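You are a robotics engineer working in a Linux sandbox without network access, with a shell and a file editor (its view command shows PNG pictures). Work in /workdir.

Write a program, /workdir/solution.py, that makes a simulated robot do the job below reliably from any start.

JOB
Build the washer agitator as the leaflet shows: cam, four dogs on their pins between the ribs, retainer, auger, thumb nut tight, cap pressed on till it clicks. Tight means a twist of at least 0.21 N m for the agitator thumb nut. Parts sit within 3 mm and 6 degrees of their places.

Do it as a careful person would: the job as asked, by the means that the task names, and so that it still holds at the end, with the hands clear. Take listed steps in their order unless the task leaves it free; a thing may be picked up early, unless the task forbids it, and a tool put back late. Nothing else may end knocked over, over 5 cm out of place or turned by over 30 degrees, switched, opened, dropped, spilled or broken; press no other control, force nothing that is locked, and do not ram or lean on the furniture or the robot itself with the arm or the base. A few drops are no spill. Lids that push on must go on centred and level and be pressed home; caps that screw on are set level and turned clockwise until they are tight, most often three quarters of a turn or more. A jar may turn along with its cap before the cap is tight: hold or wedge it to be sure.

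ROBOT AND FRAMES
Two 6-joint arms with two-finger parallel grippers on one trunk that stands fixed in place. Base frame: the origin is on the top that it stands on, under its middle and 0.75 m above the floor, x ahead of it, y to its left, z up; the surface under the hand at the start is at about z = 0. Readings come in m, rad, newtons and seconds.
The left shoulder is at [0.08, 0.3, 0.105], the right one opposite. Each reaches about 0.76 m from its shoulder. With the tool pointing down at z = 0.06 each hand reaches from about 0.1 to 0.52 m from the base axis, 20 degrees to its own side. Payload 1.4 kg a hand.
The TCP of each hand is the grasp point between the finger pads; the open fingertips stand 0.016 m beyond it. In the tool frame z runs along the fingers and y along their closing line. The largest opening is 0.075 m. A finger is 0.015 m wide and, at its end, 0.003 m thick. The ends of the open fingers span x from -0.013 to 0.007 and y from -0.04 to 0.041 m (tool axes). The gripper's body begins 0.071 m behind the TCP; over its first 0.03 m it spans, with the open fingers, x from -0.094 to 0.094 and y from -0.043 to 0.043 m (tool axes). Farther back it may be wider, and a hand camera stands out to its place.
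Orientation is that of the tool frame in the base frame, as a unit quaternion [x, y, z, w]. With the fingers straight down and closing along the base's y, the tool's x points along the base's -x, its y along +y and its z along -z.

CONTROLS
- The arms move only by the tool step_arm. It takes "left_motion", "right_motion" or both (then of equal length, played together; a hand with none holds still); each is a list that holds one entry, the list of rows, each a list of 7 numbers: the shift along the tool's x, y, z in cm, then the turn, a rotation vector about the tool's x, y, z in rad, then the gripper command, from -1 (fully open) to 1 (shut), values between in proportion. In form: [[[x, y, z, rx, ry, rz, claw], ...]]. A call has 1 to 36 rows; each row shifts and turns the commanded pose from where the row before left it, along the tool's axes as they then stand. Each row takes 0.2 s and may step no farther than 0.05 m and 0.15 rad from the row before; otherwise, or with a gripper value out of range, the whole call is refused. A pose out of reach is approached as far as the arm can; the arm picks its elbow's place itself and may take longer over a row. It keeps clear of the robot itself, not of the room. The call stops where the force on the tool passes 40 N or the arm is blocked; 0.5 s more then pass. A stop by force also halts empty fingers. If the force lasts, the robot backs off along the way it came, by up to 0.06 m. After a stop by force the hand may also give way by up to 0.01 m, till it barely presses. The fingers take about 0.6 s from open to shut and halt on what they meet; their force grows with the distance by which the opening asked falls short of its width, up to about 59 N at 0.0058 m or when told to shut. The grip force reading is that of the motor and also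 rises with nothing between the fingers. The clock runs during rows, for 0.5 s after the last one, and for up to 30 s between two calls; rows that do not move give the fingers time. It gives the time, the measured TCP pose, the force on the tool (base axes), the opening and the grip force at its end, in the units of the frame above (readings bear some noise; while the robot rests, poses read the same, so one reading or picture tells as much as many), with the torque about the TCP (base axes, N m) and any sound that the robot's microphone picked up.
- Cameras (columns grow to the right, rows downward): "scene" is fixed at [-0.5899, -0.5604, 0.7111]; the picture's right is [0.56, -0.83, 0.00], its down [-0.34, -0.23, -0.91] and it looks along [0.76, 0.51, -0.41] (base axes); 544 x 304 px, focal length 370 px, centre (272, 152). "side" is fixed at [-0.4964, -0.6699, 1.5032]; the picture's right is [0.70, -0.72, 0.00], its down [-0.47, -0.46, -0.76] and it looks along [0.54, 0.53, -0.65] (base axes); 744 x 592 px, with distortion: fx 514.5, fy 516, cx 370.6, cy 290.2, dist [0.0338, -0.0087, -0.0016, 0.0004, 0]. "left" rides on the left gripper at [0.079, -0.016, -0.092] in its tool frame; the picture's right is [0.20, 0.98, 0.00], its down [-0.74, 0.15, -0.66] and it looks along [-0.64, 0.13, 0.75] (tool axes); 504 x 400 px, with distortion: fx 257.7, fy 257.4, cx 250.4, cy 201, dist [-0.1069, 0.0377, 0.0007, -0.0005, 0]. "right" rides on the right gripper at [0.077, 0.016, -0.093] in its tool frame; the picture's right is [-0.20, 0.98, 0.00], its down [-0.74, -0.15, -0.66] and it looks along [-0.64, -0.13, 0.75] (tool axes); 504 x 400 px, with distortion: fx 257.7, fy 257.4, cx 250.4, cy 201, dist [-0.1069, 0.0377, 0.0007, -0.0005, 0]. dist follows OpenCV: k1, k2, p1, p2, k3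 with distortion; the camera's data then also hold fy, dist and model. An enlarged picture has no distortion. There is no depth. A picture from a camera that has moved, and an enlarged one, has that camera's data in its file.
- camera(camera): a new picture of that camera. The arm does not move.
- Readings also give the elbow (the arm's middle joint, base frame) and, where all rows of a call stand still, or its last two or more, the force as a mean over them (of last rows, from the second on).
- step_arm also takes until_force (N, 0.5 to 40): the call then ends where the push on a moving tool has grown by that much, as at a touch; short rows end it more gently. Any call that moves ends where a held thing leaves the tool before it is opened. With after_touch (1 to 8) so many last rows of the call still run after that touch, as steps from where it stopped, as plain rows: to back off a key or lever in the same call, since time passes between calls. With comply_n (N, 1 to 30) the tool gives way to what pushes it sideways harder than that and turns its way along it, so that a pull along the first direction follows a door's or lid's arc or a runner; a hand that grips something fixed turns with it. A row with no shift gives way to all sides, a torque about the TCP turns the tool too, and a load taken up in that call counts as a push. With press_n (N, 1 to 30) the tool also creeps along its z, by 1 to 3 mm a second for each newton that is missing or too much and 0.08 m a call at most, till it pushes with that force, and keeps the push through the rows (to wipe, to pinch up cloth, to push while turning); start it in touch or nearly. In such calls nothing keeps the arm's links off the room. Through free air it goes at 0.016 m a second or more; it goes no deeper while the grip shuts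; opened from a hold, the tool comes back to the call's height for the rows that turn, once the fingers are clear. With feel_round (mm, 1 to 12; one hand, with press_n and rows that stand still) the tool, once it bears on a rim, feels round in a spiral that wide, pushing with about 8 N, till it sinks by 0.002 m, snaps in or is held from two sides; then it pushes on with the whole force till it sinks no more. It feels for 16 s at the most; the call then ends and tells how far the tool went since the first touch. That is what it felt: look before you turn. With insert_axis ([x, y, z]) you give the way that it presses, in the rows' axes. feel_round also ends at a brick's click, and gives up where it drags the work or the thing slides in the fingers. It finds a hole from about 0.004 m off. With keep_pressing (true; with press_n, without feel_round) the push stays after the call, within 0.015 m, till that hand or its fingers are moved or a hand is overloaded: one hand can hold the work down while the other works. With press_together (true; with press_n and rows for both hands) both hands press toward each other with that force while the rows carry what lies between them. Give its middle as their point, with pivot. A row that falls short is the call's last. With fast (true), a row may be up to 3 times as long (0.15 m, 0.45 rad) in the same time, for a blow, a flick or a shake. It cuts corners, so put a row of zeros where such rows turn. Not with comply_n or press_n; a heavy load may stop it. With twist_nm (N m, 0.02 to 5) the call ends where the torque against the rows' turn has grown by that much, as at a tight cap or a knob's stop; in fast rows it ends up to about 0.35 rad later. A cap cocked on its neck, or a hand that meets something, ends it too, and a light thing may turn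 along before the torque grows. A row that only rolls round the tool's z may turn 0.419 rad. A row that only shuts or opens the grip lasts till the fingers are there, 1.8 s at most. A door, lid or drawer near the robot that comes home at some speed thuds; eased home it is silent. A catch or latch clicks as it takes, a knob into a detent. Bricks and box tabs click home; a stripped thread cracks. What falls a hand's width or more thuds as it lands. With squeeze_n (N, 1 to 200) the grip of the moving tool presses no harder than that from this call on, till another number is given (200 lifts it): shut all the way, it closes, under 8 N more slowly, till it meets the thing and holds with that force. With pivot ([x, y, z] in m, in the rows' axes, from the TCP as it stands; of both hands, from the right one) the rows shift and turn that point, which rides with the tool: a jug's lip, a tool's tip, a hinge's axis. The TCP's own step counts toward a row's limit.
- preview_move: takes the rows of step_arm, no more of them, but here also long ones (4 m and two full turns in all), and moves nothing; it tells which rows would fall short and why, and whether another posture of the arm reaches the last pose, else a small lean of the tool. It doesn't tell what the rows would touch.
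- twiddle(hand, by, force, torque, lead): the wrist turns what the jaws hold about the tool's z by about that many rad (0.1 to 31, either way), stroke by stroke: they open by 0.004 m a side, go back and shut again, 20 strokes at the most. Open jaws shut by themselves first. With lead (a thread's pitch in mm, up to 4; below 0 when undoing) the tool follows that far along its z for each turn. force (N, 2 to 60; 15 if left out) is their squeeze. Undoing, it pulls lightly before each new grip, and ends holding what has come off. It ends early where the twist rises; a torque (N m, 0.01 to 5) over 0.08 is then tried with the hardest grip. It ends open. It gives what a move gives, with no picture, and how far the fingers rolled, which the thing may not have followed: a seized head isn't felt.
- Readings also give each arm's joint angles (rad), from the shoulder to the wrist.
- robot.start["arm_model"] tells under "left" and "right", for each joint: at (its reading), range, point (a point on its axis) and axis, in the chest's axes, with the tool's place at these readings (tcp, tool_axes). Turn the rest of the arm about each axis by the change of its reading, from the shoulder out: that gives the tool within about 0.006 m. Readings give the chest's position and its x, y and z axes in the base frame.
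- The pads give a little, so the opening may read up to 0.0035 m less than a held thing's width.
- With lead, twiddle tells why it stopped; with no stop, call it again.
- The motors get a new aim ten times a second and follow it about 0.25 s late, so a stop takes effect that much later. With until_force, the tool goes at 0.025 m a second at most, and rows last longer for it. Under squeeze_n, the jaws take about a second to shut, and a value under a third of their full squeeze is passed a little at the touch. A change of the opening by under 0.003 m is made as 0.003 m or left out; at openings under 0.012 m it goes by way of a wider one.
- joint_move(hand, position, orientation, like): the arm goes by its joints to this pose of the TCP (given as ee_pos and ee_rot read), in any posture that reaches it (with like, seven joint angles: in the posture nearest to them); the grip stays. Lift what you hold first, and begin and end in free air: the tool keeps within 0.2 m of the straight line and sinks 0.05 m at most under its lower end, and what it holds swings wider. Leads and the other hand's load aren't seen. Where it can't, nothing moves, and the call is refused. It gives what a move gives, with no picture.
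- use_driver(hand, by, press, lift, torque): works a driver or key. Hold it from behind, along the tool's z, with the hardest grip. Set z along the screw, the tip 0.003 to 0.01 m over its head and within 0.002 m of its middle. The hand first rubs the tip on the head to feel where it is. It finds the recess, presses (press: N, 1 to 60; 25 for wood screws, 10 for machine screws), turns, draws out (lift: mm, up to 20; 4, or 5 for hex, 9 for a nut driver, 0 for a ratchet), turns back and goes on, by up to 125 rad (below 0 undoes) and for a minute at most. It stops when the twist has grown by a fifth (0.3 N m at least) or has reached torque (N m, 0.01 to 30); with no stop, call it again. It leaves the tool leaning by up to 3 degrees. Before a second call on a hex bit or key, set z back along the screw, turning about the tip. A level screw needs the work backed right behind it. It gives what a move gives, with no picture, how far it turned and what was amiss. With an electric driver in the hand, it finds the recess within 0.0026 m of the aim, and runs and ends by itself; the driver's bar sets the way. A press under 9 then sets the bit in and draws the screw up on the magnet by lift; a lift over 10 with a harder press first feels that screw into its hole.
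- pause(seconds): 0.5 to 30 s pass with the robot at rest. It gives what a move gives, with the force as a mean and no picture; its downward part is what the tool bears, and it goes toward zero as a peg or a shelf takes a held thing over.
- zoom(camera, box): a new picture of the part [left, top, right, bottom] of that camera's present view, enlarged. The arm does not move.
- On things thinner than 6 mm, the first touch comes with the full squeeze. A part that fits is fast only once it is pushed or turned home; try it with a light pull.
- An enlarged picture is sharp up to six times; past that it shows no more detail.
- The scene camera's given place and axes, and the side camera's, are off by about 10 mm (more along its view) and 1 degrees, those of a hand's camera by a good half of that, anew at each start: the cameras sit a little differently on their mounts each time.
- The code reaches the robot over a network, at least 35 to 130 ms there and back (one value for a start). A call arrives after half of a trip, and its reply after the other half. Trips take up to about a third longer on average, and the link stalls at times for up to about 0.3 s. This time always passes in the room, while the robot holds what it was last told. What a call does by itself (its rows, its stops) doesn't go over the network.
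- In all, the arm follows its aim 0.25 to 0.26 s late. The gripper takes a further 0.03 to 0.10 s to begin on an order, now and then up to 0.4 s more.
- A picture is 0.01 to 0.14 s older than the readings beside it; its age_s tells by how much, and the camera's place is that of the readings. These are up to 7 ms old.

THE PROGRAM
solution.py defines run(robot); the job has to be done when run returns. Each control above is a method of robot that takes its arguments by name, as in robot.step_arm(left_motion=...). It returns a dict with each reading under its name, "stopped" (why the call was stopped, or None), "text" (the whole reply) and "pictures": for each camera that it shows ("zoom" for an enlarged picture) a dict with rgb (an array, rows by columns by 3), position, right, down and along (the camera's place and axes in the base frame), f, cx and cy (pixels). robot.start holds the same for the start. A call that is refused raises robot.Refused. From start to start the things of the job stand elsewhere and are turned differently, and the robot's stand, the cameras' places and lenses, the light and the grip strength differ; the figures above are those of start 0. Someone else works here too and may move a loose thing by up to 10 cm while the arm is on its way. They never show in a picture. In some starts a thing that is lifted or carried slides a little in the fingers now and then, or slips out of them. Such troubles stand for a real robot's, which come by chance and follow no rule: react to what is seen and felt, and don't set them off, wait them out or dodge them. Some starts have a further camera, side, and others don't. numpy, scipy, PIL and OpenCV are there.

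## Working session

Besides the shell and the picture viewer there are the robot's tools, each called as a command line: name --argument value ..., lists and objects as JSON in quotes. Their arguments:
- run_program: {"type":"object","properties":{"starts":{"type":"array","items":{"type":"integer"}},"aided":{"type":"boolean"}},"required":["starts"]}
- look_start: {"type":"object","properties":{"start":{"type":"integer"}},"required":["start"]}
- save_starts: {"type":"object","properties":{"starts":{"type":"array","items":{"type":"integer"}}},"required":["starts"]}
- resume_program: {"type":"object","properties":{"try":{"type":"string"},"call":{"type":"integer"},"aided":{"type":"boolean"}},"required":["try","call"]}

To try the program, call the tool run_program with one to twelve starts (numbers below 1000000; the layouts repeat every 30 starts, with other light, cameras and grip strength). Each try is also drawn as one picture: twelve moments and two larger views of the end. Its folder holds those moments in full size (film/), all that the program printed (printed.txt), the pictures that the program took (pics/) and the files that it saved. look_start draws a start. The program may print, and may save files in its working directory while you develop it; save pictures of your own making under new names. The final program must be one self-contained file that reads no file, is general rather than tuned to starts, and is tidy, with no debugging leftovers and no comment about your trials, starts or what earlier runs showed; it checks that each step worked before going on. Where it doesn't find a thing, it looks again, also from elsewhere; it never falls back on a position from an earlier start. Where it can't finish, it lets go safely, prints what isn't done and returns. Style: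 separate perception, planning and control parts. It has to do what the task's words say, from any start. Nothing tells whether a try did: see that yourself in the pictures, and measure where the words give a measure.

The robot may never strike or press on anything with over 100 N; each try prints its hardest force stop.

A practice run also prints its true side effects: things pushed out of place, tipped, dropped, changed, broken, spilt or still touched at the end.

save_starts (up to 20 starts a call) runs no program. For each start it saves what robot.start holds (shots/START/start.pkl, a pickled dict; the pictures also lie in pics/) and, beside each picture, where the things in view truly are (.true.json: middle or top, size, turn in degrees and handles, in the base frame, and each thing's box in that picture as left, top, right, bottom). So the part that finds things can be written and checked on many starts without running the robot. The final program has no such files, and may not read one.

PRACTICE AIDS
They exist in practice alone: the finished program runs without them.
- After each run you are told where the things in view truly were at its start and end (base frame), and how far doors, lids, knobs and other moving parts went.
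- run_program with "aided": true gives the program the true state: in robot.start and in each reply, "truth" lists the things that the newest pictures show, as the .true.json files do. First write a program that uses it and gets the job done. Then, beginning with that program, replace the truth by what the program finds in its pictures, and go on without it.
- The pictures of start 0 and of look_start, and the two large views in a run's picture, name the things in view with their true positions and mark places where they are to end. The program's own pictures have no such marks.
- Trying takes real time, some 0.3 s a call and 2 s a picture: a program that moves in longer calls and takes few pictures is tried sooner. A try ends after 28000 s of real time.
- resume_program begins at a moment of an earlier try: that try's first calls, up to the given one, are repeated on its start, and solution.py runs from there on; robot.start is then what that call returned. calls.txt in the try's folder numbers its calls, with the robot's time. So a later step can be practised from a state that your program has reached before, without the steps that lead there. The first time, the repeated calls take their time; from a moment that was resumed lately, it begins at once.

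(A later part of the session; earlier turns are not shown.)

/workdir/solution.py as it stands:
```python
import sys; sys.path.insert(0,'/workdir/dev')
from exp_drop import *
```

```bash
cd /workdir; cat src/80_job.py; cat dev/hooks.py; cat dev/build.sh; ls src dev
```

```text
# ======================================================================================
# The job
# ======================================================================================

TABLE = ((0, 360), (0, 0.2), (0.6, 2))  # its colour
ATTEMPTS = 6


class Job:
    def __init__(self, robot):
        self.link, self.scene = Link(robot), Scene()
        self.left, self.right = self.workers = [Worker(Arm(self.link, hand), self.scene) for hand in ("left", "right")]
        self.busy = self.right  # the other arm is parked
        self.middle_view = None
        self.steps = [("find the base", self.prepare_right),
                      ("find the parts", self.prepare_left),
                      ("fit the cam", lambda: self.fit(CAM)),
                      *((f"fit dog {number + 1}", self.fit_dog) for number in range(DOG.count)),
                      ("fit the retainer", lambda: self.fit(RETAINER)),
                      ("fit the auger", lambda: self.fit(AUGER)),
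                      ("start the thumb nut", self.start_nut),
                      ("tighten the thumb nut", self.tighten_nut),
                      ("set the cap on", self.set_cap_on),
                      ("press the cap home", self.press_cap),
                      ("take the hands away", self.clear_hands)]

    def run(self):
        while self.steps and self.attempt(*self.steps[0]):
            del self.steps[0]
        if self.steps:
            self.withdraw()
            print("Not done:", "; ".join(name for name, _ in self.steps))
        else:
            print("The agitator is built.")

    def attempt(self, name, step):
        for number in range(ATTEMPTS):
            try:
                if number:
                    self.busy.recover()
                if self.middle_view:
                    self.take_stock(doubt_base=number > 0)
                    self.empty_hands()
                step()
                return True
            except Setback as setback:
                print(f"Trying to {name}: {setback}.")
        return False

    def withdraw(self):
        for action in (self.busy.recover, self.empty_hands, self.clear_hands):
            try:
                action()
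            except Setback as setback:
                print(f"Withdrawing: {setback}.")

    def use(self, worker):
        if worker is not self.busy:
            self.busy.park()
            self.busy = worker
        return worker

    def clear_hands(self):
        self.busy.park()

    # ---- knowing where things are

    def prepare_right(self):
        for worker in (self.right, self.left):
            shoulder = worker.arm.model.points[0]
            place = shoulder + 0.24 * unit((worker.arm.tool[:3, 3] - shoulder) * (1, 1, 0))
            worker.arm.glide(hand_frame((*place[:2], 0.205), worker.arm.model.azimuth(place), 16 * DEG), 0.12)
        self.right.calibrate(BASE, 0)
        self.right.search([thing for thing in self.scene.sought if thing.pose[1, 3] < 0])

    def prepare_left(self):
        self.use(self.left).calibrate(CAM, BOARD)
        self.take_stock()
        if not self.use(self.left).go_to_see(np.array((0.23, 0.05, 0)), (0.3, 0.34, 0.38)):
            raise Setback("the middle of the table cannot be seen")
        self.middle_view = self.left.arm.look()

    def take_stock(self, doubt_base=False):
        """Finds what is sought, first with the nearer arm and then with either."""
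        for base in self.scene.loose(BASE) if doubt_base else ():
            if self.use(self.right).go_to_see(base.pose[:3, 3] + 0.05 * UP, (0.24, 0.28, 0.32)):
                if not self.right.sight(base, reach=20 * MM):
                    self.scene.lose(base)
                    self.right.rise(0)
        for either in (False, True):
            for worker in self.workers:
                wanted = [thing for thing in self.scene.sought if either or thing.pose[1, 3] * worker.side > 0]
                if wanted:
                    self.use(worker).search(wanted)
        if self.scene.sought:
            raise Setback(f"the {self.scene.sought[0].kind.name} is nowhere to be seen")

    # ---- getting a part into the right hand

    def room_at(self, spots, part):
        """How far a part would stay from all else at these places."""
        return clearance(np.array([frame(spot) for spot in spots]), np.array([10 * MM * UP]),
                         cylinders(self.scene.things(part))) - norm(skin(part.kind)[:, :2]).max()

    def free_spots(self, part):
        """Bare places on the table for a part, well apart, those in easy reach of both hands first."""
        spots = grid(np.arange(0.15, 0.37, 0.01), np.arange(-0.04, 0.17, 0.01), (0,))
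        spots = spots[self.room_at(spots, part) > 5 * MM]
        merit = 3 * np.minimum(self.room_at(spots, part), 0.06)
        merit -= np.maximum(*(norm(spots[:, :2] - worker.arm.model.points[0, :2]) for worker in self.workers))
        for radius in (15, 30, 45, 55):
            merit += 2 * self.middle_view.share_of_colour(TABLE, spots[:, None] + ring(radius * MM, 0, 24))
        chosen = []
        for spot in spots[np.argsort(-merit)[:np.sum(merit > merit.max() - 0.4)]]:
            if all(norm(spot - other) > 25 * MM for other in chosen):
                chosen.append(spot)
        return chosen[:8]

    def relays(self, part, goals, lift):
        """Ways to move a part, the best first: a worker, its grasps, and poses that suit the right hand."""
        kind, places = part.kind, []
        for options in (kind.grasps, kind.spare_grasps):
            for number, spot in enumerate(self.free_spots(part)):
                poses = frame(spot) @ ANY_TURN
                if number == len(places):
                    ease = np.array([self.right.ease(Thing(kind, pose), kind.grasps, goals, lift, part)
                                     for pose in (poses if kind is DOG else poses[:1])])
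                    places.append(poses[np.resize(ease > ease.max() - 0.25, len(poses))])
                if len(places[number]):
                    yield from ((worker, options, places[number]) for worker in self.workers)
        for spot in self.free_spots(part):
            if norm(spot[:2] - part.pose[:2, 3]) > 20 * MM:
                yield from ((worker, kind.grasps + kind.spare_grasps, frame(spot) @ ANY_TURN) for worker in self.workers)

    def fetch(self, kind, goals, lift):
        """The right hand takes a part; if it cannot as the part lies, that is first set down on a better spot."""
        part = min(self.scene.loose(kind), key=lambda thing: apart(thing.pose, goals[0]))
        for _ in range(3):
            if part.pose[1, 3] < 0.17 and self.right.ease(part, kind.grasps, goals, lift) > -np.inf:
                break
            for worker, options, poses in self.relays(part, goals, lift):
                if worker.ease(part, options, poses, HOVER) > -np.inf:
                    self.use(worker).take(part, options, poses, HOVER)
                    part = worker.put_down(poses)
                    break
        self.use(self.right).take(part, kind.grasps, goals, lift)

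    def empty_hands(self):
        """Sets down what a hand still holds, where it came from or else on a free spot."""
        for worker in [worker for worker in self.workers if worker.arm.load]:
            for spot in [worker.vacated, *self.free_spots(worker.arm.load)]:
                poses = frame(spot) @ ANY_TURN
                if self.room_at([spot], worker.arm.load)[0] > -5 * MM and worker.goal_merits(poses, HOVER).max() > -np.inf:
                    self.use(worker).put_down(poses)
                    break
            else:
                raise Setback(f"there is no place for the {worker.arm.load.kind.name}")

    # ---- the steps

    def fit(self, kind, seats=None):
        fitting = FITTINGS[kind]
        (guide,), seats = self.scene.fitted(fitting.guide), fitting.seats if seats is None else seats
        self.fetch(kind, levelled(guide.pose) @ seats, fitting.clear)
        seat = self.right.thread_on(guide, seats, fitting)
        part = self.right.release()
        self.right.let_go()
        self.right.check_seat(part, guide, seat)
        self.scene.join(part, guide)
        part.move_to(frame((levelled(guide.pose) @ seat)[:3, 3], yaw_of(part.pose) * UP))

    def fit_dog(self):
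        """Fits a dog to a free pin, first turning the cam if none of those suits the hand."""
        (cam,), planner = self.scene.fitted(CAM), self.right.planner
        free = np.array([seat for seat in DOG_SEATS
                         if all(apart(cam.pose @ seat, dog.pose) > 15 * MM for dog in cam.riders)])
        obstacles = self.right.obstacles(*cam.with_riders(), *self.scene.loose(DOG))

        def merit(angle):
            goals = levelled(cam.pose) @ spin(angle) @ free
            return max(planner.merit(goals @ grasp.tool, planner.body(grasp.width + RELEASE), obstacles,
                                     FITTINGS[DOG].clear).max() for grasp in DOG.grasps) - 0.4 * (angle != 0)

        angle = max(np.arange(-90, 91, 30) * DEG, key=merit)
        if angle:
            self.use(self.right).turn_cam(cam, angle)
        self.fit(DOG, free)

    def start_nut(self):
        auger, = self.scene.fitted(AUGER)
        yaw = yaw_of(self.right.facing(auger.pose[:3, 3], FIRST_HEADING)) - yaw_of(auger.pose)
        seats = FITTINGS[NUT].seats[:1] @ spin(yaw)
        self.fetch(NUT, levelled(auger.pose) @ seats, FITTINGS[NUT].clear)
        self.scene.join(self.right.start_thread(auger, seats), auger)
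        self.right.let_go()

    def tighten_nut(self):
        (auger,), (nut,) = self.scene.fitted(AUGER), self.scene.fitted(NUT)
        self.use(self.right).screw_home(nut)
        self.right.check_seat(nut, auger, frame(NUT_SEAT * UP))

    def set_cap_on(self):
        self.link.sounds = ""
        self.fit(CAP)

    def press_cap(self):
        (auger,), (cap,) = self.scene.fitted(AUGER), self.scene.fitted(CAP)
        self.use(self.right).press_home(cap)
        self.right.check_seat(cap, auger, FITTINGS[CAP].seats[0])


def run(robot):
    Job(robot).run()
"""dev-only instrumentation: logs fits, saves overlays and state"""
import sys,pickle,time,os,traceback,builtins,io
import main
from main import *
np.set_printoptions(suppress=True,linewidth=200,precision=1)
N=[0];CALLS=[0];TRUTH=[];JOB=[None]
_out=[None]
def log(*a):
    if _out[0] is None:_out[0]=open('log.txt','a',buffering=1)
    builtins.print(*a,file=_out[0])
def say(*a):log('!! c%d'%CALLS[0],*a);builtins.print('c%d'%CALLS[0],*a)
main.print=say
def all_kinds():return [k for k in vars(main).values() if isinstance(k,Kind)]+list(getattr(main,'POSTURES',[]))
def name_of(shape):
    for k in all_kinds():
        if shape[0] is k.shape[0]:return k.name
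    return 'fingers'
class Pk(pickle.Pickler):
    def persistent_id(s,o):
        if isinstance(o,Kind):return ('kind',o.name)
        if isinstance(o,list) and o and isinstance(o[0],Lathe):
            for k in all_kinds():
                if o is k.shape:return ('shape',k.name)
        if JOB[0] is not None and o is JOB[0].link.robot:return ('robot','')
class Un(pickle.Unpickler):
    robot=None
    def persistent_load(s,p):
        if p[0]=='robot':return s.robot
        k={k.name:k for k in all_kinds()}[p[1]];return k if p[0]=='kind' else k.shape
def slim(view):
    v=copy.copy(view);v.rgb=cv2.imencode('.webp',(view.rgb*255).round().clip(0,255).astype(np.uint8),[cv2.IMWRITE_WEBP_QUALITY,101])[1];v.lab=None
    for key in('edge_field','colours'):v.__dict__.pop(key,None)
    return v
def fat(v):
    v.rgb=cv2.imdecode(v.rgb,1).astype(np.float32)/255;v.lab=cv2.cvtColor(v.rgb,cv2.COLOR_RGB2Lab);return v
def overlay(view,items):
    im=(np.clip(view.rgb,0,1)*255).astype(np.uint8).copy()
    for shape,pose,col in items:
        P,_=view.outline(shape,pose,6)
        for u in view.pixels(apply(pose,P)):cv2.circle(im,tuple(np.round(u*16).astype(int)),12,col,-1,cv2.LINE_AA,4)
    return im
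def ps(T):return '(%.1f %.1f %.1f y%.1f t%.1f)'%(*T[:3,3]*1e3,yaw_of(T)/DEG,tilt_of(T)/DEG)
def keep(view,n,items,text,data):
    N[0]+=1;os.makedirs('fits',exist_ok=True);im=overlay(view,items)
    cv2.putText(im,'%d %s'%(N[0],text),(4,390),0,.6,(255,0,255),2);cv2.imwrite('fits/%03d.jpg'%N[0],im[...,::-1])
    with open('fits/%03d.pkl'%N[0],'wb') as f:Pk(f).dump((slim(view),n,*data))
_track=main.track
def track_(view,shape,expected,*a,**k):
    t=time.process_time();f=_track(view,shape,expected,*a,**k);n=name_of(shape);d=offset(f.pose,expected);t=time.process_time()-t
    keep(view,n,[(shape,f.pose,(255,0,0))],'%s %.2f'%(n,f.score),(expected,a,k,f))
    log('  #%d c%d %s %s %.2f'%(N[0],CALLS[0],sys._getframe(1).f_code.co_name,n,f.score),ps(f.pose),'d',d[:3]*1e3,d[3:]/DEG,'%.1fs'%t)
    return f
main.track=track=track_
_detect=main.detect
def detect_(view,kind,*a,**k):
    t=time.process_time();fs=_detect(view,kind,*a,**k);t=time.process_time()-t
    keep(view,kind.name,[(kind.shape,f.pose,(255,0,0)) for f in fs],'detect '+kind.name,(None,a,k,fs))
    log('  #%d c%d detect %s'%(N[0],CALLS[0],kind.name),*['%.2f %s'%(f.score,ps(f.pose)) for f in fs],'%.1fs'%t);return fs
main.detect=detect=detect_
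class OldFit(tuple):
    def __new__(c,*a):return main.Fit(*a) if len(a)==4 else main.Fit(a[0],a[1],0,a[2])
Un.find_class=lambda s,m,n:OldFit if n=='Fit' else pickle.Unpickler.find_class(s,m,n)
def load_fit(run,i):
    v,n,expected,a,k,f=Un(open('%s/fits/%03d.pkl'%(run,i),'rb')).load()
    return fat(v),{k.name:k for k in all_kinds()}.get(n),expected,a,k,f
_call=Link.call
def call_(self,control,**k):
    CALLS[0]+=1
    if CALLS[0]>1900:raise SystemExit('too many calls')
    r=_call(self,control,**k)
    if r.get('stopped'):log('  c%d STOP'%CALLS[0],r['stopped'])
    if r.get('heard'):log('  c%d HEARD'%CALLS[0],r['heard'])
    for line in r.get('text','').split('\n'):
        if control=='step_arm' and not line.startswith(('left','right','time_s','chest','truth','stops so far','heard','stopped','head pan')):log('  c%d TEXT'%CALLS[0],line[:300])
    if r.get('truth'):
        TRUTH[:]=r['truth']
        with open('truth.txt','a') as f:builtins.print('c%d'%CALLS[0],truths(),file=f)
    return r
def truths(near=None):
    return '; '.join('%s %s y%s t%s'%(t['name'].replace('agitator ',''),(np.array(t['centre'])*1e3).round().astype(int),t.get('yaw'),t.get('tilt')) for t in TRUTH
        if ('agitator' in t['name'] or 'retainer' in t['name']) and 'leaflet' not in t['name'] and (near is None or norm(np.array(t['centre'][:2])-near[:2])<.06))
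Link.call=call_
def after(cls,name,fn):
    old=getattr(cls,name)
    def new(self,*a,**k):
        c=CALLS[0];r=old(self,*a,**k)
        try:s=fn(self,r,*a,**k)
        except Exception as e:s=('LOGERR',repr(e))
        if s:log('   c%d-%d %s'%(c+1,CALLS[0],name),*s)
        return r
    setattr(cls,name,new)
lag=lambda a:offset(a.read_pose,a.aim)
after(Arm,'drive',lambda a,r,path,*x:(norm(lag(a)[:3])>.009 or norm(lag(a)[3:])>.04) and('SHORT',a.hand,lag(a)*1e3,a.joints/DEG,path[-1]/DEG))
after(Arm,'shut',lambda a,r,*x:('%.1f mm %.0f N'%(a.opening*1e3,a.reading('gripper_force')),))
after(Arm,'settle',lambda a,r,goal,point=np.zeros(3),within=.0007:within<.0011 and(a.miss(goal,point)*1e3,'lag',lag(a)[:3]*1e3))
after(Arm,'lower',lambda a,r,goal,point,**k:(a.miss(goal,point)*1e3,'lag',lag(a)[:3]*1e3,'F',a.reading('force')))
after(Arm,'wiggle',lambda a,r,radius:(radius*1e3,ps(a.tool),'F',a.reading('force')))
after(Arm,'swing',lambda a,r,c,angle,*x,**k:angle<0 and('%.0f'%(angle/DEG),r,ps(a.tool),'F',a.reading('force'),'T',a.reading('torque')*100,'op %.1f'%(a.opening*1e3)))
after(Arm,'push_down',lambda a,r,f:(f,ps(a.tool),'F',a.reading('force')))
after(Worker,'calibrate',lambda w,r,*x:(w.arm.model.errors[:6]/DEG,w.arm.model.errors[6:9]*1e3,w.arm.model.errors[9:12]/DEG,w.arm.model.errors[12:]*1e3))
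after(Worker,'check_seat',lambda w,r,part,guide,seat:(offset(part.pose,levelled(guide.pose)@seat)*(1e3,1e3,1e3,1/DEG,1/DEG,1/DEG),truths(part.pose[:3,3])))
after(Worker,'start_thread',lambda w,r,*a:(ps(w.arm.tool),w.arm.reading('force')))
after(Arm,'twist',lambda a,r:('%.2f'%r,))
after(Worker,'take',lambda w,r,t,*x:(w.arm.hand,t.kind.name,ps(t.pose)))
def save(job,tag):
    d=dict(vars(job));d['steps']=len(job.steps)
    if d.get('middle_view'):d['middle_view']=slim(d['middle_view'])
    r=job.link.readings;job.link.readings={k:v for k,v in r.items() if k not in('pictures','truth')}
    with open('state_%s.pkl'%tag,'wb') as f:Pk(f).dump((d,CALLS[0],N[0]))
    job.link.readings=r
def restore(robot,path):
    u=Un(open(path,'rb'));u.robot=robot;d,CALLS[0],N[0]=u.load()
    job=Job.__new__(Job);W,A,L=main.Worker,main.Arm,main.Link;main.Worker=main.Arm=main.Link=lambda *a:None
    try:job.__init__(robot)
    finally:main.Worker,main.Arm,main.Link=W,A,L
    d['steps']=job.steps[-d['steps']:]
    if d.get('middle_view'):fat(d['middle_view'])
    vars(job).update(d)
    for w in(job.left,job.right):w.arm.model.errors=np.r_[w.arm.model.errors,0][:13]
    job.workers=[job.left,job.right];JOB[0]=job;return job
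def offline(path):return restore(None,path)
_attempt=Job.attempt
def attempt_(job,name,step):
    JOB[0]=job;log('== c%d %s t=%.0f cpu=%.0f wall=%s rss=%d'%(CALLS[0],name,job.link.readings['time_s'],time.process_time(),time.strftime('%H:%M:%S'),__import__('resource').getrusage(0).ru_maxrss/1024));save(job,'c%d'%CALLS[0]);return _attempt(job,name,step)
Job.attempt=attempt_
_recover=Worker.recover
def recover_(w):
    save(JOB[0],'r%d'%CALLS[0]);log('== c%d recover'%CALLS[0],w.arm.hand,'opening %.1f'%(w.arm.opening*1e3));return _recover(w)
Worker.recover=recover_
cat /workdir/src/*.py > /workdir/dev/main.py
dev:
__pycache__
anyhow.py
build.sh
collect.py
dims.py
errfit.py
exp_drop.py
fingerfit.py
fit.py
frames.py
frames2.py
hooks.py
kin.py
last.sh
layouts.py
lib.py
main.py
mc.py
models.py
mont.py
rect.py
refit.py
sol_full.py
sub.py

src:
10_geometry.py
20_shapes.py
25_kinds.py
30_vision.py
40_model.py
50_planning.py
60_control.py
70_skills.py
80_job.py
```

```bash
cd /workdir; sh dev/build.sh; printf "import sys; sys.path.insert(0,'/workdir/dev')\nfrom hooks import *\n" > solution.py; cat solution.py; python3 -c "import solution" && echo ok; df -h /workdir | tail -1; du -sh runs; free -m
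```

```text
import sys; sys.path.insert(0,'/workdir/dev')
from hooks import *
ok
/dev/vda        252G  3.8G   78G   5% /
2.3G	runs
               total        used        free      shared  buff/cache   available
Mem:            3984         399        3321          13         493        3585
Swap:              0           0           0
```

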